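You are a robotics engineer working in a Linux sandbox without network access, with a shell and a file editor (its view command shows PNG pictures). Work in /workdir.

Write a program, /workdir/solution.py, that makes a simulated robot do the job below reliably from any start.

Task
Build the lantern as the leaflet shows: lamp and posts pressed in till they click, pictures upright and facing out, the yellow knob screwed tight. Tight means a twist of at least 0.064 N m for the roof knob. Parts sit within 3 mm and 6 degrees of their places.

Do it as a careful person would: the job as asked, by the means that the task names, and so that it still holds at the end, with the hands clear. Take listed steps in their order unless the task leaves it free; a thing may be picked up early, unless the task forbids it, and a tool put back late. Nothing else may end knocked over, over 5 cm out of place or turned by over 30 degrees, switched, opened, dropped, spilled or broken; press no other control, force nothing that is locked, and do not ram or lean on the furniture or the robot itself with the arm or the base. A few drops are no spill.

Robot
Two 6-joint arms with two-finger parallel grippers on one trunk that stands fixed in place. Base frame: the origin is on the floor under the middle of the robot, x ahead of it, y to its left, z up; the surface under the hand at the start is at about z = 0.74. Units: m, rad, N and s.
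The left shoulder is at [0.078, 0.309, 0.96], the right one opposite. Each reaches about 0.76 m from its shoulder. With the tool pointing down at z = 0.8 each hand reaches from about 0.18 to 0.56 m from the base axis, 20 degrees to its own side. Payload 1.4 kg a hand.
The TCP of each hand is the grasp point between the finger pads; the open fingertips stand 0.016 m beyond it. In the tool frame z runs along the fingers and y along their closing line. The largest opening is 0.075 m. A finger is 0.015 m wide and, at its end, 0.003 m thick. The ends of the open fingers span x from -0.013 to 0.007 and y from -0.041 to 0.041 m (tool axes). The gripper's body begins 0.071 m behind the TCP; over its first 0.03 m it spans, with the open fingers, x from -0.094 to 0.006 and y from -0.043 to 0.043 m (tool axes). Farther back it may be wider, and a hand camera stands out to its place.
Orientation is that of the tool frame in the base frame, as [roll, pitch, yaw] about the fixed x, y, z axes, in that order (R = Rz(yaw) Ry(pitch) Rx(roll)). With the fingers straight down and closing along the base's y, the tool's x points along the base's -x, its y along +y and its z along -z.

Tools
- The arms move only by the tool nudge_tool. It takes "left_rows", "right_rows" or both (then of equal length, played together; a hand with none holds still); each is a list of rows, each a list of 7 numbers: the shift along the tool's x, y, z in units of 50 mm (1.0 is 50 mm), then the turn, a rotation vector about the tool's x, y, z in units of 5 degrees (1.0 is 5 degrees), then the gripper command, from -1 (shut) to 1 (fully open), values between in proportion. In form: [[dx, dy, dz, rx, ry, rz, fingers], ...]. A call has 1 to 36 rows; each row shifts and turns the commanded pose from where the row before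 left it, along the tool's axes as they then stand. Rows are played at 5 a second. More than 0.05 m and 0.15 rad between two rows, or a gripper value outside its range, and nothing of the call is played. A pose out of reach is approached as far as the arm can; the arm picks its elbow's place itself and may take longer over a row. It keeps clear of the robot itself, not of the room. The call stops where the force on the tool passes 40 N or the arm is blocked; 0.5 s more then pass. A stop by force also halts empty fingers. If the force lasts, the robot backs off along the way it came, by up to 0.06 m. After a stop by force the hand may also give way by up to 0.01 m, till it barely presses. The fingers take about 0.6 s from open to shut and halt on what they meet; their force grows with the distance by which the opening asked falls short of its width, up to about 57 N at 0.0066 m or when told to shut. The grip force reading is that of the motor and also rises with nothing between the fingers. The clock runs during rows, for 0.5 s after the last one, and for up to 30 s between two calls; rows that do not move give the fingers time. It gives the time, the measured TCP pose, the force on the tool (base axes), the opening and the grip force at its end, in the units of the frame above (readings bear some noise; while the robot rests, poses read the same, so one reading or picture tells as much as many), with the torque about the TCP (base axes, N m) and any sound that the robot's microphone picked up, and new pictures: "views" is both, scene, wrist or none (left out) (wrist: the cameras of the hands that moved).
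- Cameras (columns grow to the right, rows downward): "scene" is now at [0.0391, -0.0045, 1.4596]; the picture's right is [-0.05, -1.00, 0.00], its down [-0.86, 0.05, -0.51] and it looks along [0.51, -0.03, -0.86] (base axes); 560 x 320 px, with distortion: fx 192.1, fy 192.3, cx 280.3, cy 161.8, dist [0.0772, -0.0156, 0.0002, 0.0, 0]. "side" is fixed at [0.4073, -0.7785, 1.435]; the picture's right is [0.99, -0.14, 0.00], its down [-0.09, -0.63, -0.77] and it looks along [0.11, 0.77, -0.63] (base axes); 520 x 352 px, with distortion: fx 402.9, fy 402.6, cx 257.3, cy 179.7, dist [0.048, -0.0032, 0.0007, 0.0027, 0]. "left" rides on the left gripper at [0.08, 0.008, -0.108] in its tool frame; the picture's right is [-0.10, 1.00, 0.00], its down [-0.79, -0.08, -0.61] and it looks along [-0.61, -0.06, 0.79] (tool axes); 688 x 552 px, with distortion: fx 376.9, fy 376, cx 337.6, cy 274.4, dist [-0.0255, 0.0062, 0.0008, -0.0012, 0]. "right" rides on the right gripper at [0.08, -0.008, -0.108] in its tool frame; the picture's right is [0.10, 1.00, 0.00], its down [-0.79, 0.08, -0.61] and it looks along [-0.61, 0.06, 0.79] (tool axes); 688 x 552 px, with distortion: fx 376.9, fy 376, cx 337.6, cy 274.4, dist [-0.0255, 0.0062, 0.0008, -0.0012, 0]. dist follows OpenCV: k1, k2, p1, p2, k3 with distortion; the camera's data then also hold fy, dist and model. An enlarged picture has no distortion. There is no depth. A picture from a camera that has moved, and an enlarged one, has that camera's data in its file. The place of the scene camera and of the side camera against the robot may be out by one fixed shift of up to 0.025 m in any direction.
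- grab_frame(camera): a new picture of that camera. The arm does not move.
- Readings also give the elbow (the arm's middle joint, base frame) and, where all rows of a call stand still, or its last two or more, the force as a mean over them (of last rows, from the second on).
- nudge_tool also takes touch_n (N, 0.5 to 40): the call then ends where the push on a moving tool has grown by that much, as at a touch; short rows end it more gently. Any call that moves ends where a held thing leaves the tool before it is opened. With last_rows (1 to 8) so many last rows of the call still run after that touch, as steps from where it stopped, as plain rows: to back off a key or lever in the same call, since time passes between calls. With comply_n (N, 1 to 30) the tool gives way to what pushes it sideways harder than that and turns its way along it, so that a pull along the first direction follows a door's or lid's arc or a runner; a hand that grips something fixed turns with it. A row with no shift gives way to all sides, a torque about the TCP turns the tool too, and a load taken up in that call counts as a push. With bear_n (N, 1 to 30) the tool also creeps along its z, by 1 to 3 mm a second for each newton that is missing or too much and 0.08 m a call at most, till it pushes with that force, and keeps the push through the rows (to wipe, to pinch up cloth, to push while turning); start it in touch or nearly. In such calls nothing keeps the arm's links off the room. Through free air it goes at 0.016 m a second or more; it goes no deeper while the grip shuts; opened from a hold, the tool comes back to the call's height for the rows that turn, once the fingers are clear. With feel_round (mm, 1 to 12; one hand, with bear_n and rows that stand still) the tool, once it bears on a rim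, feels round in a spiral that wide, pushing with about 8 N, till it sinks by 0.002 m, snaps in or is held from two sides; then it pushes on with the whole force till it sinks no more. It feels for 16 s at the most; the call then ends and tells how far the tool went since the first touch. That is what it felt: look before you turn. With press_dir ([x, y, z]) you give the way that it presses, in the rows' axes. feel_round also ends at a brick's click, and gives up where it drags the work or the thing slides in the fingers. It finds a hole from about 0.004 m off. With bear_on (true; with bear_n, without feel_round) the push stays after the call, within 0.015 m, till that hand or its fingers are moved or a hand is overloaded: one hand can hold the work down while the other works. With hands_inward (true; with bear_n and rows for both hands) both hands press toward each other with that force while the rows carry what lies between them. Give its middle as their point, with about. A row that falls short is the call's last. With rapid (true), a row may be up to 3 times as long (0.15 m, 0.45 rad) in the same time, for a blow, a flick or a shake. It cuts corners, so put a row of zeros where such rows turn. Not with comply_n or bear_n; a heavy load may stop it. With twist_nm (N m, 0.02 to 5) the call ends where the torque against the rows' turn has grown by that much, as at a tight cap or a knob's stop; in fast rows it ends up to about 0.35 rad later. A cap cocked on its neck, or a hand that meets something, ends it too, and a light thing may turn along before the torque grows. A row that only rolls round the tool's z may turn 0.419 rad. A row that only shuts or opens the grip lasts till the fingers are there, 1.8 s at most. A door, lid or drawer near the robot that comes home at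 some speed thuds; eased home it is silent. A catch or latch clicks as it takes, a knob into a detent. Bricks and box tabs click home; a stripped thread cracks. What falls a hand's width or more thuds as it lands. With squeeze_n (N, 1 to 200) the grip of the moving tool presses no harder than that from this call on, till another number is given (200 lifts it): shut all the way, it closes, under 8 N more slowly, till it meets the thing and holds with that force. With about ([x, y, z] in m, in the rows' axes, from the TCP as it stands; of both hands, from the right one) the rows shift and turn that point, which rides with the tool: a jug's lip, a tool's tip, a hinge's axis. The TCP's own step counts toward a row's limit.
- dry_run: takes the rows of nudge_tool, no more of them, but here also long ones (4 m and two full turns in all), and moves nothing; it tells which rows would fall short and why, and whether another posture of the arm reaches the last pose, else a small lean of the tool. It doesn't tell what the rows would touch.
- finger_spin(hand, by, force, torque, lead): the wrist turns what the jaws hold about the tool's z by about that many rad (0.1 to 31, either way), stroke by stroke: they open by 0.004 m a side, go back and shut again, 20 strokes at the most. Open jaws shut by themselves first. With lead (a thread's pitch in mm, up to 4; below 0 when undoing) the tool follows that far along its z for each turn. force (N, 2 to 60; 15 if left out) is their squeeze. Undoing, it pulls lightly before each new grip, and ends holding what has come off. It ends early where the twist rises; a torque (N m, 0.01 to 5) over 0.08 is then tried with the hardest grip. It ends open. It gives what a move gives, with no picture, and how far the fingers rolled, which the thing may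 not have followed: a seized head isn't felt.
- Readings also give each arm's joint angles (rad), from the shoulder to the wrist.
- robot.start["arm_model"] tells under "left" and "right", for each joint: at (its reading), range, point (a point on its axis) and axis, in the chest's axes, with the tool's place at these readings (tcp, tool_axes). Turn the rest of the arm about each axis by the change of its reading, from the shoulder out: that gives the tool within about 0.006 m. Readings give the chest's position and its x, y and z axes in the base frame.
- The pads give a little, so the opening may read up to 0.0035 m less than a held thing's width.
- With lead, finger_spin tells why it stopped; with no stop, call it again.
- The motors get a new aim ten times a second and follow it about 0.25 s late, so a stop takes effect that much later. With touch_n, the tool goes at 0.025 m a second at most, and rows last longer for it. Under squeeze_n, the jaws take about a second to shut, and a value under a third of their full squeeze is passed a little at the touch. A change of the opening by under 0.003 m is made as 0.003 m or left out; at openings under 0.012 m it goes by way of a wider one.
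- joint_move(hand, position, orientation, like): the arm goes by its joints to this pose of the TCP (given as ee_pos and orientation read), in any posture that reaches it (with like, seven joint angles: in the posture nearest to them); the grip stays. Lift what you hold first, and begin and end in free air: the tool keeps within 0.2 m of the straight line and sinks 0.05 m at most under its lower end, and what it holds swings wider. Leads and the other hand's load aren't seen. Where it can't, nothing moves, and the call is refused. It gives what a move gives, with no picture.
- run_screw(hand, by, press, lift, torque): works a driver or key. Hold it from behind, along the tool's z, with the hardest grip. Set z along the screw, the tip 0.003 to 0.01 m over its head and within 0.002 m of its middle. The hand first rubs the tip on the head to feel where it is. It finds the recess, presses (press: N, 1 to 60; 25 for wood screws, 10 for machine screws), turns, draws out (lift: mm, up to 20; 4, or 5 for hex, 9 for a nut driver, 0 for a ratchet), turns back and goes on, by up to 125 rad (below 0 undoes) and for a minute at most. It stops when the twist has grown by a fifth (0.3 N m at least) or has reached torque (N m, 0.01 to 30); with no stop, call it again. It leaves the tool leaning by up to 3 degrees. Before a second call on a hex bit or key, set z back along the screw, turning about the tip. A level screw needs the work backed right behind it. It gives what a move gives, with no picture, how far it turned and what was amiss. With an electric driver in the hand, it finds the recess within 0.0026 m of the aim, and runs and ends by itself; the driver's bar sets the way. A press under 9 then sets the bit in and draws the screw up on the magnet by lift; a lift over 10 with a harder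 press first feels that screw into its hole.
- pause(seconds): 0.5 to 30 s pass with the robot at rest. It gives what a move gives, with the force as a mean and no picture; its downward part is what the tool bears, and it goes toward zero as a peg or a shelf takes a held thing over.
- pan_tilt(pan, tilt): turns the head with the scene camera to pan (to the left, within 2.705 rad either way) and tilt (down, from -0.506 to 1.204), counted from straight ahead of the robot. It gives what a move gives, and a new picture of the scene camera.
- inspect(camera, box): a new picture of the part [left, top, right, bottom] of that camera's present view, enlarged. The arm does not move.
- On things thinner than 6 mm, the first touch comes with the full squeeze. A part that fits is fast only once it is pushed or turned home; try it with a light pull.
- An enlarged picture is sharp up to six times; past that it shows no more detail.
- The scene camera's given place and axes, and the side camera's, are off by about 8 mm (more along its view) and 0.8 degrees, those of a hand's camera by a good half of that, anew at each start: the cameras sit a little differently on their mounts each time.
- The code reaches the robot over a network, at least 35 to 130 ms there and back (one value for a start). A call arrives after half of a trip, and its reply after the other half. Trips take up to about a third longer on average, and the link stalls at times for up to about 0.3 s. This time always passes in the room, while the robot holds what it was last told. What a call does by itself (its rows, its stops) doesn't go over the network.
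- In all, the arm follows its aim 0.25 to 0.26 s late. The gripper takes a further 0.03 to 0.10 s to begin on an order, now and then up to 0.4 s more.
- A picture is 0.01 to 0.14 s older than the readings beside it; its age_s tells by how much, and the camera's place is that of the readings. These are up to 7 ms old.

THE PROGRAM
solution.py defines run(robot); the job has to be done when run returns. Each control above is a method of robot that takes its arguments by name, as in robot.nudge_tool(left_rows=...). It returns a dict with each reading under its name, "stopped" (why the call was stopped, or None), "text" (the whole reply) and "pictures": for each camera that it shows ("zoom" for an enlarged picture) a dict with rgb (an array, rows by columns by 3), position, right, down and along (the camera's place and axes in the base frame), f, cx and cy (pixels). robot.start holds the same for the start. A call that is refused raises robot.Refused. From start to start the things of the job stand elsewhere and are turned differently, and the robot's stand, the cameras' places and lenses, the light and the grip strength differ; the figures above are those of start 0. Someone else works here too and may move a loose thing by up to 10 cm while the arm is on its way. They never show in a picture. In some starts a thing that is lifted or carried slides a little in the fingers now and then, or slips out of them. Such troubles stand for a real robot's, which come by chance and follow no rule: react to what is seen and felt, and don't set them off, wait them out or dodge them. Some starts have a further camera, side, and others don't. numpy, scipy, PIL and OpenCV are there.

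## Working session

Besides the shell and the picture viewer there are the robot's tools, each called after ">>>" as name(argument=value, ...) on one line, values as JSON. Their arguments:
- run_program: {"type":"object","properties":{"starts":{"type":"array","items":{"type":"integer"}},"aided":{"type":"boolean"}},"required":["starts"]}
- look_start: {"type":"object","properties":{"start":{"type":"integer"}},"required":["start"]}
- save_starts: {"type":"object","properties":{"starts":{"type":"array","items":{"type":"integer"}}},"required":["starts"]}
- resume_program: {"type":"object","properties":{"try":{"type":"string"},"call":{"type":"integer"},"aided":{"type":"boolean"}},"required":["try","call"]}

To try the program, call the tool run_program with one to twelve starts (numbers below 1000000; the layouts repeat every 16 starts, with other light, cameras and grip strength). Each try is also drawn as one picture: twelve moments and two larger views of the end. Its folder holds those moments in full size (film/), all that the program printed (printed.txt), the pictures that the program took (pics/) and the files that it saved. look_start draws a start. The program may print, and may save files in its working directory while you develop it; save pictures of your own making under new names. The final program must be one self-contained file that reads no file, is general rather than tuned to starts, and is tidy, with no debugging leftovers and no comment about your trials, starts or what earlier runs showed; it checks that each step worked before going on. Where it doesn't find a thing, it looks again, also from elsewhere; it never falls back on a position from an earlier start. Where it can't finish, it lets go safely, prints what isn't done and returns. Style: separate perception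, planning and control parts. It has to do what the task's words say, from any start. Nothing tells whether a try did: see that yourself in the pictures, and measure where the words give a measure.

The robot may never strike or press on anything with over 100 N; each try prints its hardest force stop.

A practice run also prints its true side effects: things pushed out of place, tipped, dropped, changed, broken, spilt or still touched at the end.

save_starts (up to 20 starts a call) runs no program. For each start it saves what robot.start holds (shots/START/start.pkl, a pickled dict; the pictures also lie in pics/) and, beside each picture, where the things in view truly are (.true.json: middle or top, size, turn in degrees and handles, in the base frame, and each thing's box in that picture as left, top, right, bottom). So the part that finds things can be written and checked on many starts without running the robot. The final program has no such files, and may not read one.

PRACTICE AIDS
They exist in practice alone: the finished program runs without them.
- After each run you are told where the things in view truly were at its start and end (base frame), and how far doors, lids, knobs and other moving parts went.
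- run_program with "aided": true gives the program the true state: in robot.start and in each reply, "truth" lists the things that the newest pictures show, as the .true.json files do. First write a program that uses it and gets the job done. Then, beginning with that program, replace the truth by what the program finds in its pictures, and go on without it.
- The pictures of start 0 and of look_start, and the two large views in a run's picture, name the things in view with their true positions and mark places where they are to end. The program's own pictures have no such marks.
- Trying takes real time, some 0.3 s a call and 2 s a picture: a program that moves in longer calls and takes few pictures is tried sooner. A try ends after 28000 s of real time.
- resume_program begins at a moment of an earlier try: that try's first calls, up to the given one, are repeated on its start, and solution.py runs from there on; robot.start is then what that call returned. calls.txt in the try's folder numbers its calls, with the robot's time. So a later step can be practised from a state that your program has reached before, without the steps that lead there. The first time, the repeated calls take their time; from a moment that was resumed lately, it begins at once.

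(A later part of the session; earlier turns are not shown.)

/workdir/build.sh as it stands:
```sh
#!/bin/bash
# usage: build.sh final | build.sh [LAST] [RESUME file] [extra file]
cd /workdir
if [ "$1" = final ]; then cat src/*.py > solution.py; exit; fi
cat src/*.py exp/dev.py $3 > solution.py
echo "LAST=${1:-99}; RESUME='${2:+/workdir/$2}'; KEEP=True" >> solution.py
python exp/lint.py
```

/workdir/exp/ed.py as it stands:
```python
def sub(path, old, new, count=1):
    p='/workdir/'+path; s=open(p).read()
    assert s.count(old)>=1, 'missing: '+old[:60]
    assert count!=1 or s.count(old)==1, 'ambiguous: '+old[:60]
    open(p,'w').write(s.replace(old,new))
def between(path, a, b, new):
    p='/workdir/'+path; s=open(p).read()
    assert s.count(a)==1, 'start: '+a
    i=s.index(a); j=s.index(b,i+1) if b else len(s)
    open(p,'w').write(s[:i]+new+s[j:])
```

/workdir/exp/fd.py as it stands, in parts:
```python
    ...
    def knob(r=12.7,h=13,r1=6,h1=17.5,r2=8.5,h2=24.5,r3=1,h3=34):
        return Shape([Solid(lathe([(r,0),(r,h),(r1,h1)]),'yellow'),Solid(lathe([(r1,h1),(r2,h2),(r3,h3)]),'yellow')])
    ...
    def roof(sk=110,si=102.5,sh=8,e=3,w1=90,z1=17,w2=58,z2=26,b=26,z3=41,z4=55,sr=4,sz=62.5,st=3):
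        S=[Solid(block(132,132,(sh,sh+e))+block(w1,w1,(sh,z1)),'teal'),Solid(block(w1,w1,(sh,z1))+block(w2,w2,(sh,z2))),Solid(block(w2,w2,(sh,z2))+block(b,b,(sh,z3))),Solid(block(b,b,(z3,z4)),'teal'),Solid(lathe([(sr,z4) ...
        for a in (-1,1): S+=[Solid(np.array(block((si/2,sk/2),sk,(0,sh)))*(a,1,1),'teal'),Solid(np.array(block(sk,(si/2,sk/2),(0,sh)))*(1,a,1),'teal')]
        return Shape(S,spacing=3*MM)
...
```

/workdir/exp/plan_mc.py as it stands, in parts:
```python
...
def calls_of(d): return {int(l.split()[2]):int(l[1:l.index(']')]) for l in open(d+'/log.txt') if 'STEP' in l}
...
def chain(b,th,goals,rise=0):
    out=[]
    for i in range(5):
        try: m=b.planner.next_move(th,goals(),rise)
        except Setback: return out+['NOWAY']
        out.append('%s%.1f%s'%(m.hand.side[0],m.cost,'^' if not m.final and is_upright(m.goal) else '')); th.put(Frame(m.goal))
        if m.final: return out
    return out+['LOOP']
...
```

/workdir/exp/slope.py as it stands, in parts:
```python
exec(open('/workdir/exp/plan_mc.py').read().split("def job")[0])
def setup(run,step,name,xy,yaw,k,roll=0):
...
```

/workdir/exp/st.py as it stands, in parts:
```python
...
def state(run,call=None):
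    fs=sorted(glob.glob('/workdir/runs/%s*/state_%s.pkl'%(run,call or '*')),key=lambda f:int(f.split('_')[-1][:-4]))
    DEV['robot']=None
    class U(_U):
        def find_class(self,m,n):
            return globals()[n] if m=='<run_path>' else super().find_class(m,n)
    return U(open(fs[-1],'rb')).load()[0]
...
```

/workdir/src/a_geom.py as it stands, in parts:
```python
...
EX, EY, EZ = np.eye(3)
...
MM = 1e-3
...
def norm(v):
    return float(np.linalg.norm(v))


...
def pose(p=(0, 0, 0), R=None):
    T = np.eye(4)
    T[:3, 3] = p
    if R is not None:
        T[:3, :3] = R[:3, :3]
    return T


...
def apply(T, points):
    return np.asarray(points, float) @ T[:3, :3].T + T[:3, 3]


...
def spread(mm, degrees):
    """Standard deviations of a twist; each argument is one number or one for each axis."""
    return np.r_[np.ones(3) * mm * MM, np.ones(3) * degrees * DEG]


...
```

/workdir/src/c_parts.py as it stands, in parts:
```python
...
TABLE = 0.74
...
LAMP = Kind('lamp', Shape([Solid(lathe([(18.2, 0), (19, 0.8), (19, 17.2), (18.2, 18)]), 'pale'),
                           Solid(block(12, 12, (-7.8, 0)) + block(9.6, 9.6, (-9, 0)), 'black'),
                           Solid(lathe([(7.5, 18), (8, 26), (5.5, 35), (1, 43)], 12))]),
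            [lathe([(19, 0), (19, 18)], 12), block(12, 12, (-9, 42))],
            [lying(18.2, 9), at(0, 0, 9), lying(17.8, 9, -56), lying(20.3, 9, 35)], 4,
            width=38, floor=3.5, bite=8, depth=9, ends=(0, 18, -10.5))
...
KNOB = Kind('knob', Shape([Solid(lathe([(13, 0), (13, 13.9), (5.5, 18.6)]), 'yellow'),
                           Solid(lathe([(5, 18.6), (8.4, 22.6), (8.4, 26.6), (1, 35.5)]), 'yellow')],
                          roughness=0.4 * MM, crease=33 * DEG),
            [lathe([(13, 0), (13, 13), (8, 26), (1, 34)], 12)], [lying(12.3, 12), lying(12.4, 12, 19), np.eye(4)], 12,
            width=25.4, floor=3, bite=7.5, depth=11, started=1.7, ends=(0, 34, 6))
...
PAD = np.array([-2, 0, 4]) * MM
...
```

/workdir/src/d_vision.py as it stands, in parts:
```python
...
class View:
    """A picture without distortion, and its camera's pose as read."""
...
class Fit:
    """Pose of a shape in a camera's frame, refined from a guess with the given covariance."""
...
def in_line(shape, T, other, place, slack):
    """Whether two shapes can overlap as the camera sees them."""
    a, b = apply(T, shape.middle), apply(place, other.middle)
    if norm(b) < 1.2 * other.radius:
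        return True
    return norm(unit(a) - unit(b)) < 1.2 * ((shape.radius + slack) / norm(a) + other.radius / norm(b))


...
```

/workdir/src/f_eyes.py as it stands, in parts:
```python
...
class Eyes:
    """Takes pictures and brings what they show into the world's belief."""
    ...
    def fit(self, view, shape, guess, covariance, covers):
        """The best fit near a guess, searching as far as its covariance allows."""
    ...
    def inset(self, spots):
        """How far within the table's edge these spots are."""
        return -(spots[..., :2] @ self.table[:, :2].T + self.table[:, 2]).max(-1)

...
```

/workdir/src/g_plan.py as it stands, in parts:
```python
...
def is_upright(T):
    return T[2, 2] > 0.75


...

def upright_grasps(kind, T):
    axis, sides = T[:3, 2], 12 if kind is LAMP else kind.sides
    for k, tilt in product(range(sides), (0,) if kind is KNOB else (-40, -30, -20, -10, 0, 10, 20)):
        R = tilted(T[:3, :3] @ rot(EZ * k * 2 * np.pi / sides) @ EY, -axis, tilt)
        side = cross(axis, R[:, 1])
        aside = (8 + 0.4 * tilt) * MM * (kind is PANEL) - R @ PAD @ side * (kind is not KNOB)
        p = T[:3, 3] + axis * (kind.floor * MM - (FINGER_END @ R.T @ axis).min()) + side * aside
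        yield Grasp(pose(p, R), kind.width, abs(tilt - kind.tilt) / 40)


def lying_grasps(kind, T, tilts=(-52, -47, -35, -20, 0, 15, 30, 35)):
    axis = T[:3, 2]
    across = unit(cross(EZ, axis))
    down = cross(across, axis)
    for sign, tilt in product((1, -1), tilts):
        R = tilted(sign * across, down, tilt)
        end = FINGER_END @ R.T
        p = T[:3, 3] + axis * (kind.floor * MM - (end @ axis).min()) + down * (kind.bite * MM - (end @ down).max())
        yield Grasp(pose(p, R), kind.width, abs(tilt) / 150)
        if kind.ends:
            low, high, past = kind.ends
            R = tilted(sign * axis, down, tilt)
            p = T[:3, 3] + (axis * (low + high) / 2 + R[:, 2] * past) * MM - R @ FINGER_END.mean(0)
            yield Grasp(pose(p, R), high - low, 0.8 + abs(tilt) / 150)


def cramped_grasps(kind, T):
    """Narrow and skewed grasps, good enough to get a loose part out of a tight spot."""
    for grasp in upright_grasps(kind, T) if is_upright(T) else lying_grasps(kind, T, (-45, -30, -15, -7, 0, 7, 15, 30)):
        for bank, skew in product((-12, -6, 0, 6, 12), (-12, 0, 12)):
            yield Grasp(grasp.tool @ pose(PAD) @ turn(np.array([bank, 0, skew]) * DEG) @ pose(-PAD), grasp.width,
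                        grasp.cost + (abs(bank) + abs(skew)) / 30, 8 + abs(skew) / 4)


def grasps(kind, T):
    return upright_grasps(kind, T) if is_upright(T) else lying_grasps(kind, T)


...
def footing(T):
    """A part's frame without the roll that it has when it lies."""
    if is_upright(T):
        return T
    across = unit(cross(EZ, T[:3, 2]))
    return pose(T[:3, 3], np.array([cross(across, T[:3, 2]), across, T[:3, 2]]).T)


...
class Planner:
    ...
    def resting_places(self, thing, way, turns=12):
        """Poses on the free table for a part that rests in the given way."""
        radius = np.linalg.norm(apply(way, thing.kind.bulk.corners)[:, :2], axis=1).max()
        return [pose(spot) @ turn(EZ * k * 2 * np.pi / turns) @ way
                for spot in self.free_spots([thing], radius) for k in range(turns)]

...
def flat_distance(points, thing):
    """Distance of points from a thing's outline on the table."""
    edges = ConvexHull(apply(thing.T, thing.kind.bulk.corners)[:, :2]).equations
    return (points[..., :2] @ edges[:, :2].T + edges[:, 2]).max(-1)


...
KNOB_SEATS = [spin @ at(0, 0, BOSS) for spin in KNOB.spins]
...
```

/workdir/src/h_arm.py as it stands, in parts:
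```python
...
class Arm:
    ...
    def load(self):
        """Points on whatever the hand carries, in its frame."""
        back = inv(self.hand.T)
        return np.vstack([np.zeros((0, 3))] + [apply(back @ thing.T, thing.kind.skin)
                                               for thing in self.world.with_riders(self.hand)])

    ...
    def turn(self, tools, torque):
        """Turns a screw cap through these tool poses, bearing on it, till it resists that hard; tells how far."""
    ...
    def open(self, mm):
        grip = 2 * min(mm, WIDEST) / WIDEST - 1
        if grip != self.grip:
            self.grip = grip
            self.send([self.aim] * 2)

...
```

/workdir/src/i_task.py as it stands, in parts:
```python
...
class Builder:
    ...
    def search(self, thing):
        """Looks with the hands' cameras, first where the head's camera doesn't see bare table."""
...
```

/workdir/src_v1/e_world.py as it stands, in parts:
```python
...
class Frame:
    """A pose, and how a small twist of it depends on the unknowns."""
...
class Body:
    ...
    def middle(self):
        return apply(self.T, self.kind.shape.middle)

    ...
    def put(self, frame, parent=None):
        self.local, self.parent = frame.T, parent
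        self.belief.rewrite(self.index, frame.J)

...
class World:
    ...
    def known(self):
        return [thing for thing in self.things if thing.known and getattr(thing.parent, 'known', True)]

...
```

View /workdir/pics/m.png

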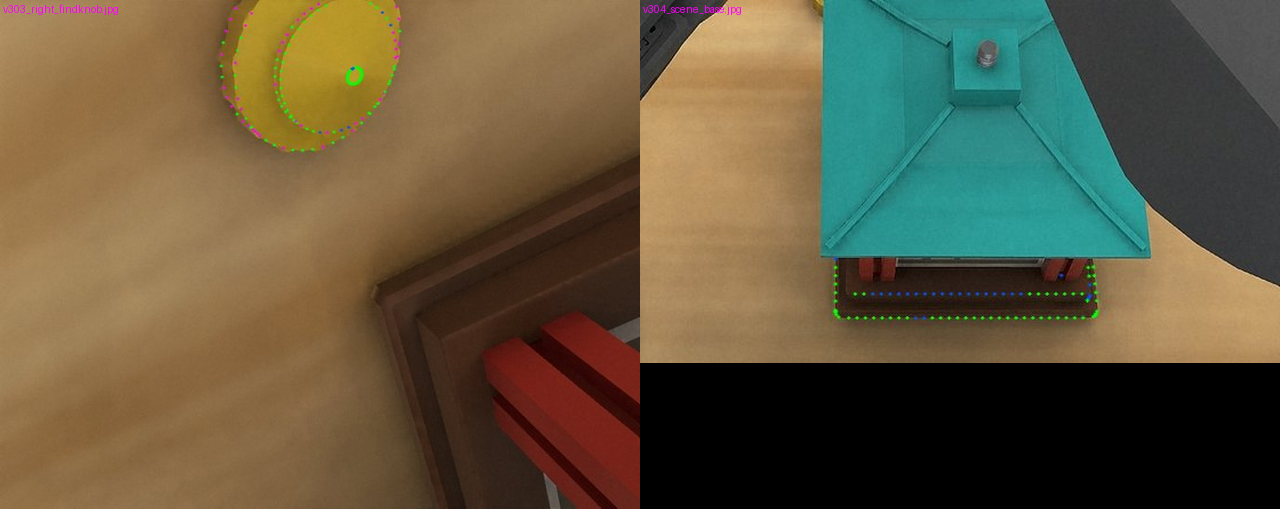

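```bash
cd /workdir && cat exp/st.py; cat > /tmp/e5.py <<'E'
exec(open('/workdir/exp/ed.py').read())
sub('src/g_plan.py', '''def upright_grasps(kind, T):
    axis, sides = T[:3, 2], 12 if kind is LAMP else kind.sides
    for k, tilt in product(range(sides), (0,) if kind is KNOB else (-40, -30, -20, -10, 0, 10, 20)):
''', '''def upright_grasps(kind, T, tilts):
    axis, sides = T[:3, 2], 12 if kind is LAMP else kind.sides
    for k, tilt in product(range(sides), tilts):
''')
sub('src/g_plan.py', "R @ PAD @ side * (kind is not KNOB)", "R @ PAD @ side * (kind is not KNOB or tilt != 0)")
sub('src/g_plan.py', "def lying_grasps(kind, T, tilts=(-52, -47, -35, -20, 0, 15, 30, 35)):", "def lying_grasps(kind, T, tilts):")
sub('src/g_plan.py', "    for grasp in upright_grasps(kind, T) if is_upright(T) else lying_grasps(kind, T, (-45, -30, -15, -7, 0, 7, 15, 30)):",
 "    for grasp in (upright_grasps if is_upright(T) else lying_grasps)(kind, T, (-45, -30, -15, -7, 0, 7, 15, 30)):")
sub('src/g_plan.py', "    return upright_grasps(kind, T) if is_upright(T) else lying_grasps(kind, T)\n", '''    if is_upright(T):
        return upright_grasps(kind, T, (0,) if kind is KNOB else (-40, -30, -20, -10, 0, 10, 20))
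    return lying_grasps(kind, T, (-52, -47, -35, -20, 0, 15, 30, 35))
''')
E
python /tmp/e5.py; ./build.sh; cat > exp/knob_mc.py <<'E'
s=open('/workdir/exp/plan_mc.py').read(); exec(s[:s.index('def job')])
def job(a):
    run,seed=a; b=state(run,calls_of('/workdir/runs/'+run)[14]); w=b.world; pl=b.planner; rng=np.random.default_rng(seed); t0=time.time()
    up=seed%2
    while True:
        p=w.base.middle[:2]+rng.uniform(-.17,.17,2)
        T=pose([*p,TABLE])@turn(EZ*rng.uniform(0,7))@KNOB.rests[2 if up else 0]; pts=apply(T,KNOB.skin)
        gap=flat_distance(pts,w.base).min()
        if gap<0.07 and b.eyes.inset(pts).min()>0.02 and all(flat_distance(pts,o).min()>0.012 for o in w.known() if o is not w.knob): break
    w.knob.put(Frame(T)); o=[run[4:],'up ' if up else 'lie',(p/MM).round(),'gap %.0f'%(gap/MM)]
    if not up: o+=chain(b,w.knob,lambda:pl.resting_places(w.knob,np.eye(4)))
    if o[-1]!='NOWAY': o+=chain(b,w.knob,lambda:[w.roof.T@s for s in KNOB_SEATS],11*MM)
    return gap,' '.join(map(str,o))+' %.0fs'%(time.time()-t0)
with mp.Pool(2) as p:
    for g,r in sorted(p.map(job,[(r,s+100*i) for i,r in enumerate(('045_start137','045_start140')) for s in range(int(sys.argv[1]))])): print(r)
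E
timeout 560 python exp/knob_mc.py 16
```

```text
import glob,sys
exec(compile(''.join(open(f).read() for f in sorted(glob.glob('/workdir/src/*.py'))+['/workdir/exp/dev.py']),'sol','exec'))
def say(*a): print(*a)
def state(run,call=None):
    fs=sorted(glob.glob('/workdir/runs/%s*/state_%s.pkl'%(run,call or '*')),key=lambda f:int(f.split('_')[-1][:-4]))
    DEV['robot']=None
    class U(_U):
        def find_class(self,m,n):
            return globals()[n] if m=='<run_path>' else super().find_class(m,n)
    return U(open(fs[-1],'rb')).load()[0]
KEEP=False
import json
from PIL import Image
def pic(f):
    d=json.load(open(f[:-3]+'json')); d['rgb']=np.array(Image.open(f).convert('RGB')); return d
start140 lie [ 268. -235.] gap 22 r3.8 l0.7 l3.0^ r1.3 8s
start140 lie [240. -80.] gap 22 r6.1 r1.8 r0.8 r1.4 22s
start137 up  [374.  -9.] gap 25 l5.1^ l1.7 19s
start137 lie [ 239. -173.] gap 29 r2.0 r0.8 r1.3 6s
start140 up  [ 318. -259.] gap 30 r4.9^ r1.2 14s
start137 up  [341.  40.] gap 33 l5.1^ l1.7 20s
start137 lie [ 388. -114.] gap 36 r3.2 r0.8 r1.3 6s
start140 lie [ 397. -269.] gap 36 r1.9 r0.8 r1.4 7s
start137 up  [380.  38.] gap 36 r1.6 0s
start140 lie [ 452. -125.] gap 36 r2.6 r0.8 r1.2 7s
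start137 up  [387. -98.] gap 37 r5.0^ r1.3 16s
start140 up  [ 255. -241.] gap 37 r4.8^ r1.2 13s
start140 lie [ 362. -289.] gap 38 r1.9 r0.7 r1.4 5s
start137 lie [340.  49.] gap 39 l3.2 l0.9 l1.7 6s
start140 up  [ 449. -133.] gap 41 r1.2 0s
start140 up  [ 296. -266.] gap 45 r4.8^ r1.2 15s
start137 lie [395. -90.] gap 45 r2.4 r0.8 r1.3 7s
start137 lie [ 379. -178.] gap 46 r2.1 r0.8 r1.3 6s
start137 lie [374.  59.] gap 46 r0.9 r1.3 2s
start140 up  [ 258. -253.] gap 48 r4.8^ r1.2 15s
start137 up  [ 402. -140.] gap 51 r1.4 0s
start137 up  [400.  54.] gap 53 r1.5 0s
start140 lie [ 430. -228.] gap 54 r2.0 r0.7 r1.4 7s
start140 lie [ 465. -143.] gap 55 r0.8 r1.4 1s
start137 lie [271.  65.] gap 56 l1.9 l0.8 r1.4 6s
start140 up  [ 401. -291.] gap 57 r1.2 0s
start137 lie [ 334. -198.] gap 58 r1.8 r0.8 r1.3 7s
start140 up  [ 445. -193.] gap 60 r1.2 0s
start137 up  [318.  68.] gap 60 r1.4 0s
start137 up  [ 304. -205.] gap 65 r1.3 0s
start140 lie [307.  11.] gap 66 l0.8 l3.0^ r1.3 4s
start140 up  [290.  19.] gap 70 r1.2 0s
```

```bash
cd /workdir && cat > exp/slid.py <<'E'
exec(open('/workdir/exp/st.py').read())
import multiprocessing as mp
def view_of(d,r):
    rgb=cv2.imdecode(np.fromfile('%s/s%03d.bin'%(d,r['shot']),np.uint8),1); P=r['pose']
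    return View(r['camera'],dict(rgb=rgb,f=r['f'],cx=r['centre'][0]+.5,cy=r['centre'][1]+.5,position=P[:3,3],right=P[:3,0],down=P[:3,1],along=P[:3,2]))
def job(d):
    F=pickle.load(open(d+'/fits.pkl','rb')); out=[]; n=0
    for l in open(d+'/log.txt'):
        m=re.search(r' v(\d+) (\w+) (\w+) ok \S+ \[\d+, \d+, \d+',l)
        if not m: continue
        r=F[int(m[1])]; v=view_of(d,r); sh=eval(m[3].upper()).shape; cov=[(eval(s),T,g) for s,T,g in r['covers']]; G=r['guess']; n+=1
        f=Eyes.fit(None,v,sh,G,r['cov'],cov); cov=[c for c in cov if in_line(sh,G,*c[:2],.02)]
        down=-v.pose[2,:3]; loose=r['cov']+np.diag(spread(1,1)**2); scale=v.f/apply(G,sh.middle)[2]
        g=max((Fit(v,sh,pose(down*k*MM)@G,loose,np.clip(1.5*MM*scale,4,12),cov) for k in range(3,22,3)),key=lambda f:f.score)
        if g.score>f.score+3 and norm((g.pose-f.pose)[:3,3])>1.5*MM:
            out.append('%s v%s %s %s %.0f(%.2f) -> %.0f(%.2f) %s'%(d[14:],m[1],m[2],m[3],f.score,f.share,g.score,g.share,v.pose[:3,:3]@(g.pose-f.pose)[:3,3]/MM))
    return n,out
with mp.Pool(2) as p:
    N=0
    for n,o in p.imap(job,sorted(glob.glob('/workdir/runs/'+sys.argv[1]))):
        N+=n
        for l in o[:14]: print(l,flush=True)
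    print(N)
E
timeout 570 python exp/slid.py '045_*'
```

```text
045_start114 v107 left post 175(0.82) -> 246(0.95) [ -0.    0.1 -11. ]
045_start114 v108 left post 161(0.76) -> 243(0.89) [ -0.4   0.3 -10.7]
045_start114 v110 left post 159(0.75) -> 234(0.85) [ -0.8  -0.3 -11.2]
045_start114 v112 left post 156(0.71) -> 227(0.82) [ -0.6  -0.  -11.2]
045_start114 v114 left post 146(0.64) -> 214(0.76) [ -0.5   0.4 -10.2]
045_start114 v116 left post 148(0.66) -> 208(0.73) [ -0.6  -0.1 -11. ]
045_start114 v118 left post 151(0.67) -> 214(0.75) [ -0.6   0.5 -10.1]
045_start114 v120 left post 136(0.59) -> 212(0.75) [ -0.8  -0.  -10.9]
045_start114 v122 left post 132(0.58) -> 211(0.73) [ -0.7   0.1 -10.2]
045_start114 v124 left post 145(0.62) -> 206(0.69) [ -0.8   0.  -10.8]
045_start114 v128 left post 137(0.57) -> 203(0.70) [-0.6  0.8 -9.6]
045_start114 v132 left post 144(0.61) -> 210(0.74) [ -0.9  -0.6 -12.2]
045_start114 v136 left post 194(0.82) -> 226(0.85) [-0.3 -1.6 -2.9]
045_start114 v137 left post 183(0.74) -> 221(0.76) [-0.2 -1.6 -3. ]
045_start116 v175 right panel 128(1.00) -> 133(1.00) [-0.1  0.9 -2.5]
045_start116 v206 right panel 130(0.99) -> 136(1.00) [-0.1  0.7 -2.3]
045_start116 v280 right knob 131(0.79) -> 134(0.85) [-0.3  0.1 -2.3]
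045_start116 v292 right knob 136(0.91) -> 144(0.93) [ 0.8  0.2 -1.4]
045_start126 v264 scene roof 86(1.00) -> 93(1.00) [ 0.6 -0.3 -2.3]
045_start134 v238 scene roof 97(1.00) -> 100(0.97) [ 1.2 -0.3 -2.1]
045_start137 v104 scene post 150(0.85) -> 167(0.80) [ 1.9 -1.  -7.7]
045_start137 v107 scene post 149(0.86) -> 168(0.87) [  2.2  -1.5 -10.6]
045_start137 v110 scene post 146(0.86) -> 165(0.88) [ 1.4 -1.2 -8.2]
045_start137 v113 scene post 139(0.87) -> 144(0.80) [ 0.7 -0.9 -5.3]
045_start137 v119 scene post 147(0.94) -> 162(0.71) [  1.3  -1.6 -14.1]
045_start137 v233 right panel 132(0.90) -> 136(0.92) [-0.6  2.  -7.1]
045_start139 v178 right panel 115(0.82) -> 138(0.98) [ 0.2 -0.8 -2.3]
045_start139 v204 right panel 118(0.84) -> 122(0.86) [ 0.1  0.7 -2.3]
045_start140 v105 left post 224(0.92) -> 247(0.92) [-1.  -2.3 -3.2]
045_start140 v109 left post 218(0.91) -> 232(0.93) [-0.4 -1.2 -3.1]
045_start140 v111 left post 156(0.89) -> 192(0.99) [-0.  -0.3 -2.4]
045_start140 v156 right panel 92(0.95) -> 99(0.97) [ 0.1 -0.8 -2.4]
045_start140 v183 right panel 109(1.00) -> 114(1.00) [ 0.3  0.9 -2.5]
045_start140 v187 right panel 107(1.00) -> 113(1.00) [ 0.3  0.9 -2.6]
045_start140 v213 right panel 111(1.00) -> 116(1.00) [ 0.7 -0.2 -2.6]
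045_start140 v272 left knob 137(0.84) -> 145(0.86) [-0.  -1.2 -1.7]
045_start141 v156 right panel 129(1.00) -> 133(1.00) [ 0.7  0.1 -2.4]
045_start141 v212 right panel 138(1.00) -> 142(1.00) [-0.   0.7 -2.4]
045_start143 v135 right panel 105(0.99) -> 109(1.00) [-0.   0.2 -2.6]
045_start143 v204 right panel 94(0.96) -> 104(0.96) [ 0.4 -2.4 -8.1]
045_start144 v112 right panel 134(0.91) -> 143(0.98) [-0.4 -0.7 -2.1]
045_start145 v131 right panel 132(1.00) -> 136(1.00) [-0.   0.7 -2.5]
045_start145 v209 right panel 126(1.00) -> 132(1.00) [ 0.   1.6 -4.9]
045_start145 v245 scene roof 97(0.99) -> 101(1.00) [ 0.4 -0.6 -3.7]
045_start145 v249 scene roof 93(1.00) -> 103(1.00) [ 0.3 -0.3 -1.7]
045_start145 v271 right knob 132(0.80) -> 139(0.79) [-0.7  0.4 -1.4]
757
```

```bash
cd /workdir && ls && wc -l src/*.py && cat src/f_eyes.py
```

```text
__pycache__
build.sh
exp
lg.sh
mont.py
pics
runs
shots
sm.sh
solution.py
src
src_044
src_v1
src_v2
src_v3
start0
    94 src/a_geom.py
    69 src/a_kin.py
   122 src/b_shapes.py
   147 src/c_parts.py
   209 src/d_vision.py
   247 src/e_world.py
   299 src/f_eyes.py
   465 src/g_plan.py
   244 src/h_arm.py
   495 src/i_task.py
  2391 total


# ---------------------------------------------------------------- perception: finding and measuring things

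class Sighting:
    """A fit as a measurement of a thing's frame in a camera, for the Kalman filter."""

    def __init__(self, fit, shape):
        self.fit = fit
        middle = apply(fit.pose, shape.middle)
        ray = pose(middle, rot(unit(cross(EZ, middle)) * np.arccos(unit(middle)[2])))
        far = norm(middle) / MM
        floor = adjoint(inv(fit.pose) @ ray) * spread(0.05 + np.array([3e-4, 3e-4, 1.2e-3]) * far, 0.12)
        # A post is too slender for a picture to show just how it is turned about its length.
        floor = np.c_[floor, spread(0, (0, 0, 10 * (shape is POST.shape)))]
        values, vectors = np.linalg.eigh(fit.information)
        firm = values > 1e-9 * values.max()
        self.rows = (vectors * np.sqrt(abs(values))).T[firm]
        self.rest = -(vectors.T @ fit.slope)[firm] / np.sqrt(values[firm])
        self.noise = np.eye(firm.sum()) + self.rows @ floor @ floor.T @ self.rows.T

    def terms(self, frame):
        return self.rows @ frame.J, self.rest - self.rows @ twist(inv(self.fit.pose) @ frame.T), self.noise


class Eyes:
    """Takes pictures and brings what they show into the world's belief."""

    def __init__(self, robot, world):
        self.robot, self.world, self.belief = robot, world, world.belief
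        self.lenses = {}
        self.table = None

    def picture(self, camera):
        self.lenses[camera] = View(camera, self.robot.grab_frame(camera=camera)['pictures'][camera])
        return self.lenses[camera]

    def close_up(self, camera, points, margin):
        """An enlarged picture of these points, or None if they are out of sight."""
        lens = self.lenses[camera]
        local = apply(inv(self.world.cameras[camera].T), points)
        local = np.vstack([local - (margin, margin, 0), local + (margin, margin, 0)])
        pixels = lens.project(local)
        if local[:, 2].min() < 0.01 or not lens.holds(pixels).any():
            return None
        low, high = np.clip(pixels.min(0), 0, lens.size), np.clip(pixels.max(0), 0, lens.size)
        finest = max(1 / 6, lens.f / local[:, 2].mean() / 7000)
        size = lens.size * np.clip(((high - low) / lens.size).max(), finest, 1)
        corner = np.clip((low + high - size) / 2, 0, lens.size - size)
        if size[0] > 0.85 * lens.size[0]:
            return self.picture(camera)
        box = np.r_[corner, corner + size].astype(int).tolist()
        return View(camera, self.robot.inspect(camera=camera, box=box)['pictures']['zoom'])

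    def look(self, camera, things, margin=8 * MM):
        """Measures these things in one enlarged picture; tells for each whether it was seen."""
        corners = np.vstack([apply(thing.T, thing.kind.bulk.corners) for thing in things])
        view = self.close_up(camera, corners, margin)
        return [view and self.measure(view, thing) for thing in things]

    def covers(self, view, thing):
        """What may hide a thing: shapes, their poses in the camera and a margin."""
        back = inv(self.world.cameras[view.camera].T)
        covers = [(other.kind.shape, back @ other.T, 0.5 * MM) for other in self.world.known() if other is not thing]
        for side, hand in self.world.hands.items():
            own = side == view.camera
            covers += [(shape, back @ T, (1.2 if own else 4) * MM)
                       for shape, T in hand.pieces(hand.q)[:2 if own else None]]
        return covers

    def fit(self, view, shape, guess, covariance, covers):
        """The best fit near a guess, searching as far as its covariance allows."""
        middle = apply(guess, shape.middle)
        scale = view.f / max(middle[2], 0.05)
        lever = adjoint(pose(-middle) @ guess)[:2]
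        doubt = 3 * np.sqrt(np.linalg.eigvalsh(lever @ covariance @ lever.T).max())
        swing = 2 * shape.radius * np.sqrt(min(covariance[3, 3], covariance[4, 4]) + 1e-4)
        loose = covariance + np.diag(spread(1, 1) ** 2)
        covers = [cover for cover in covers if in_line(shape, guess, *cover[:2], doubt + swing)]
        starts = [guess]
        if doubt > 3 * MM:
            starts.insert(0, slide(view, shape, [guess], min(doubt * scale, 220), covers)[1])
        reach = np.clip((min(doubt, 3 * MM) + min(swing, 3 * MM)) * scale, 4, 28)
        refine = partial(Fit, view, shape, guess, loose, covers=covers)
        fits = [refine(reach, start=start) for start in starts]
        fits += [refine(min(reach, 9), start=fit.pose) for fit in fits if fit.share < 0.9]
        if max(fit.share for fit in fits) < 0.75:
            scatter = np.random.default_rng(0).multivariate_normal(np.zeros(6), covariance, 16)
            fits += [refine(5, start=guess @ untwist(step * k / 10)) for k, step in enumerate(scatter)]
        best = max(fits, key=lambda fit: fit.score)
        starts = [pose(unit(best.pose[:3, 3]) * step * MM) @ best.pose for step in (-2.5, 2.5)]
        if covariance[5, 5] > (20 * DEG) ** 2:
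            starts += [best.pose @ turn(EZ * roll * DEG) for roll in range(-45, 45, 9)]
        fits = [refine(4.5, start=start) for start in starts]
        return max(fits + [best], key=lambda fit: fit.score + 3 * (fit is best))

    def take(self, sighting, frame, gate=45):
        """Puts a sighting of frame() into the belief unless it contradicts it."""
        H, residual, noise = sighting.terms(frame())
        if self.belief.surprise(H, residual, noise) > gate:
            return False
        for blur in (400, 20):
            if residual @ np.linalg.solve(noise, residual) > 10 * blur:
                self.belief.update(H, residual, noise * blur)
                H, residual, noise = sighting.terms(frame())
        self.belief.update(H, residual, noise)
        return True

    def measure(self, view, thing, share=0.55):
        """Refines a thing's place from a picture; False if it is not there, None if that can't be told."""
        camera, shape = self.world.cameras[view.camera], thing.kind.shape
        seen = thing.frame(camera)
        corners = apply(seen.T, shape.corners)
        if corners[:, 2].min() < 0.01 or view.holds(view.project(corners)).mean() < 0.3:
            return None
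        fit = self.fit(view, shape, seen.T, self.belief.covariance(seen), self.covers(view, thing))
        if fit.share < share or fit.count < 25:
            return None if fit.match.outline.sum() < 0.5 * shape.visible_edges(seen.T)[1].sum() else False
        sighting = Sighting(fit, shape)
        if isinstance(thing.parent, Hand) and self.has_slid(sighting, thing, seen):
            thing.loosen(spread((0, 0, 5), 0), pose(thing.middle))
        if self.take(sighting, lambda: thing.frame(camera)):
            return True
        if fit.share < 0.8:
            return False
        thing.loosen(spread(2, 2), pose(thing.middle))
        return self.take(sighting, lambda: thing.frame(camera))

    def has_slid(self, sighting, part, seen):
        """Whether a held part's sliding down in the fingers explains a sighting far better."""
        H, residual, noise = sighting.terms(seen)
        effect = sighting.rows[:, :3] @ part.T[2, :3] * 5 * MM
        still, slid = (self.belief.surprise(H, residual, noise + k * np.outer(effect, effect)) for k in (0, 1))
        return still - slid > 13

    def mount_head(self):
        """Turns the head to the table and finds the table's outline; returns the picture."""
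        view = self.lenses['scene'] = View('scene', self.robot.pan_tilt(pan=0.0, tilt=1.0)['pictures']['scene'])
        if 'scene' not in self.world.cameras:
            self.world.cameras['scene'] = Body(self.belief, view.pose, spread(16, 0.8))
        wood = cv2.morphologyEx(self.wooden(view).astype(np.uint8), cv2.MORPH_OPEN, np.ones((5, 5)))
        self.table = ConvexHull(SPOTS[wood > 0][:, :2]).equations
        return view

    def inset(self, spots):
        """How far within the table's edge these spots are."""
        return -(spots[..., :2] @ self.table[:, :2].T + self.table[:, 2]).max(-1)

    def wooden(self, view):
        """Which of the spots show bare wood to the head camera."""
        pixels = view.project(apply(inv(self.world.cameras['scene'].T), SPOTS))
        return view.holds(pixels) & (likeness(view.colours(pixels), 'wood') > 0.4)

    def mount_wrist(self, side):
        """Finds how a camera sits on its hand from the outline of the open fingers."""
        hand, view = self.world.hands[side], self.picture(side)
        if side not in self.world.cameras:
            self.world.cameras[side] = Body(self.belief, inv(hand.chain.forward(hand.q)) @ view.pose,
                                            spread(4.5, 0.4), hand)
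        camera, shape = self.world.cameras[side], fingers(round(hand.width / MM))
        seen = camera.frame(hand).inverse()
        fit = self.fit(view, shape, seen.T, self.belief.covariance(seen), [(PALM, seen.T, 6 * MM)])
        return fit.share > 0.7 and self.take(Sighting(fit, shape), lambda: camera.frame(hand).inverse())

    def patches(self, view, kind, covers):
        """Spots on the table that show a kind's paint and belong to nothing else."""
        cell = 3 * MM
        x, y = np.mgrid[0.15:0.85:cell, -0.66:0.66:cell]
        spots = np.dstack([x, y, np.full(x.shape, TABLE + apply(kind.rests[0], kind.shape.middle)[2])])
        local = apply(inv(self.world.cameras[view.camera].T), spots)
        pixels = view.project(local)
        paint = np.max([likeness(view.colours(pixels), paint) for paint in kind.paints], axis=0) * view.holds(pixels)
        painted = paint > 0.3
        for shape, T, grow in covers:
            painted[painted] = ~shape.hides(T, 1.5 * local[painted], grow + 2 * MM)
        narrow, wide = (cv2.GaussianBlur((paint * painted).astype(np.float32), (0, 0), size * kind.shape.radius / cell)
                        for size in (0.35, 0.9))
        score = (narrow - wide) * (self.inset(spots) > 0.015)
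        found = []
        while len(found) < 6 and score.max() > 0.03:
            peak = np.unravel_index(score.argmax(), score.shape)
            found.append(spots[peak])
            score[np.hypot(x - x[peak], y - y[peak]) < 1.2 * kind.shape.radius] = 0
        return found

    def guesses(self, view, kind, way, spot, step):
        """Poses in the camera, at all turns, of a thing that rests in some way with its middle in line with a spot."""
        eye = self.world.cameras[view.camera].T
        ray = spot - eye[:3, 3]
        middle = spot + ray * (TABLE + apply(way, kind.shape.middle)[2] - spot[2]) / ray[2]
        return [inv(eye) @ pose([*middle[:2], TABLE]) @ turn(EZ * yaw * DEG) @ way
                for yaw in np.arange(0, 360 / (1 if tilt_of(way) > 0.2 else kind.sides), step)
                if kind is not LEAFLET or np.cos(yaw * DEG) > 0.5]

    def candidates(self, view, kind, covers):
        """Rough poses in the camera at which a kind's outline shows, the likeliest first."""
        rough, step = [], 10 if kind.shape.radius > 0.05 else 30
        for spot in self.patches(view, kind, covers):
            guesses = [guess for way in kind.rests for guess in self.guesses(view, kind, way, spot, step)]
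            reach = (0.8 * kind.shape.radius + 3 * MM) * view.f / guesses[0][2, 3]
            rough.append(slide(view, kind.shape, guesses, reach, covers))
        return [T for _, T in sorted(rough, key=lambda item: -item[0])]

    def find(self, view, thing):
        """Searches a picture for a thing that rests anywhere on the table."""
        riders = [(other.kind, inv(thing.T) @ other.T) for other in self.world.things
                  if other.known and other.rides_on(thing)]
        kind, thing.known = laden(thing.kind, riders, yaw_of(thing.T)) if riders else thing.kind, False
        camera, shape = self.world.cameras[view.camera], kind.shape
        covers = self.covers(view, thing)
        fits = []
        for T in self.candidates(view, kind, covers)[:3]:
            spot = apply(camera.T @ T, shape.middle)
            close = self.close_up(view.camera, apply(camera.T @ T, shape.corners), 15 * MM + 0.15 * shape.radius)
            if close is not None:
                fits.append(self.best_rest(close, kind, spot, covers))
                if fits[-1].merit > 0.7:
                    break
        fit = max(fits, key=lambda fit: fit.merit, default=None)
        if fit is None or fit.merit < 0.58:
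            return False
        before = thing.T
        thing.put(camera.frame() @ fit.pose)
        thing.loosen(spread(30, 15), pose(thing.middle))
        self.take(Sighting(fit, shape), lambda: thing.frame(camera))
        thing.rest()
        if tilt_of(thing.T) < 0.2:
            turned = yaw_of(thing.T) - yaw_of(before)
            thing.put(thing.frame() @ turn(EZ * (wrap(turned, 2 * np.pi / kind.sides) - turned)))
        elif kind is LAMP:
            self.reverse_lamp(view.camera, thing)
        thing.known = True
        return True

    def best_rest(self, view, kind, spot, covers):
        """The best fit among the ways a thing can rest at a spot; in doubt, the first of them is the likeliest."""
        fits = [self.best_turn(view, kind, way, spot, covers) for way in kind.rests]
        return max(fits, key=lambda fit: fit.merit + 0.05 * (fit is fits[0]))

    def best_turn(self, view, kind, way, spot, covers):
        camera, shape = self.world.cameras[view.camera], kind.shape
        guesses = self.guesses(view, kind, way, spot, 6 if shape.radius > 0.05 else 15)
        scale = view.f / guesses[0][2, 3]
        covers = [cover for cover in covers if in_line(shape, guesses[0], *cover[:2], 0.03)]
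        for reach in (10 * MM + (0.45 if kind.rests[1:] else 0.15) * shape.radius, 4 * MM):
            scores, guesses = zip(*[slide(view, shape, [guess], reach * scale, covers) for guess in guesses])
        fits = []
        for T in np.array(guesses)[np.argsort(scores)[-4:]]:
            seen = camera.frame().inverse() @ (camera.T @ T)
            level = adjoint(inv(camera.T @ T) @ pose(spot)) * spread((4, 4, 2), (2, 2, 8))
            covariance = self.belief.covariance(seen) + level @ level.T + np.diag(spread(0, (0, 0, 10)) ** 2)
            fit = Fit(view, shape, T, covariance, np.clip(0.12 * shape.radius * scale, 5, 14), covers)
            fits.append(Fit(view, shape, T, covariance, 5, covers, fit.pose))
        return max(fits, key=lambda fit: fit.merit)

    def find_pictures(self, panels):
        """Turns each panel's frame so that its y points out of the face that bears the picture."""
        view = self.close_up('scene', [panel.middle for panel in panels], 70 * MM)
        face = np.array([(x, 0, z) for x in range(-26, 27, 2) for z in range(24, 80, 2)]) * MM
        for panel in panels:
            seen = panel.frame(self.world.cameras['scene']).T
            colours = view.colours(view.project(apply(seen, face)))
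            printed = np.mean(abs(colours / np.median(colours + 1, axis=0) - 1).max(1) > 0.2) > 0.1
            if printed != (inv(seen)[1, 3] > 0):
                panel.put(panel.frame(panel.parent) @ QUARTERS[2], panel.parent)

    def reverse_lamp(self, camera, lamp):
        """Turns a lying lamp's frame end for end if the black peg shows at its other end; tells whether it did."""
        view = abs(lamp.T[2, 2]) < 0.2 and self.close_up(camera, [lamp.middle], 45 * MM)
        if not view:
            return False
        body, peg = LAMP.shape.solids[:2]
        flip = pose(2 * body.middle) @ turn(EY * np.pi)
        seen, blackness = lamp.frame(self.world.cameras[camera]).T, []
        for T in (seen, seen @ flip):
            points = apply(T, 0.8 * Shape([peg]).skin(2 * MM) + 0.2 * peg.middle)
            for shape, place, grow in self.covers(view, lamp) + [(Shape([body]), T, 0.5 * MM)]:
                points = points[~shape.hides(place, points, grow) & view.holds(view.project(points))]
            blackness.append(len(points) and np.sum(likeness(view.colours(view.project(points)), 'black') - 0.6))
        if blackness[1] > blackness[0]:
            lamp.put(lamp.frame() @ flip)
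        return blackness[1] > blackness[0]

    def in_sight(self, camera, T, points, margin):
        """Which points a camera at T has in its picture, and which of them no thing hides."""
        local, lens = apply(inv(T), points), self.lenses[camera]
        inside = lens.holds(lens.project(local), 10)
        if camera != 'scene':
            inside &= local[:, 1] < -0.15 * local[:, 2]
        clear = inside.copy()
        for thing in self.world.known():
            clear[clear] = ~thing.kind.bulk.hides(inv(T) @ thing.T, local[clear], margin)
        return inside, clear

    def map_table(self, view):
        """Notes for each spot how far it is from the table's edge and from anything foreign."""
        inside, clear = self.in_sight('scene', self.world.cameras['scene'].T, SPOTS.reshape(-1, 3), 12 * MM)
        table = (inside & (self.wooden(view).ravel() | ~clear)).reshape(SPOTS.shape[:2]).astype(np.uint8)
        self.world.elbow_room = cv2.distanceTransform(cv2.medianBlur(table, 3), cv2.DIST_L2, 5) * 0.01
```

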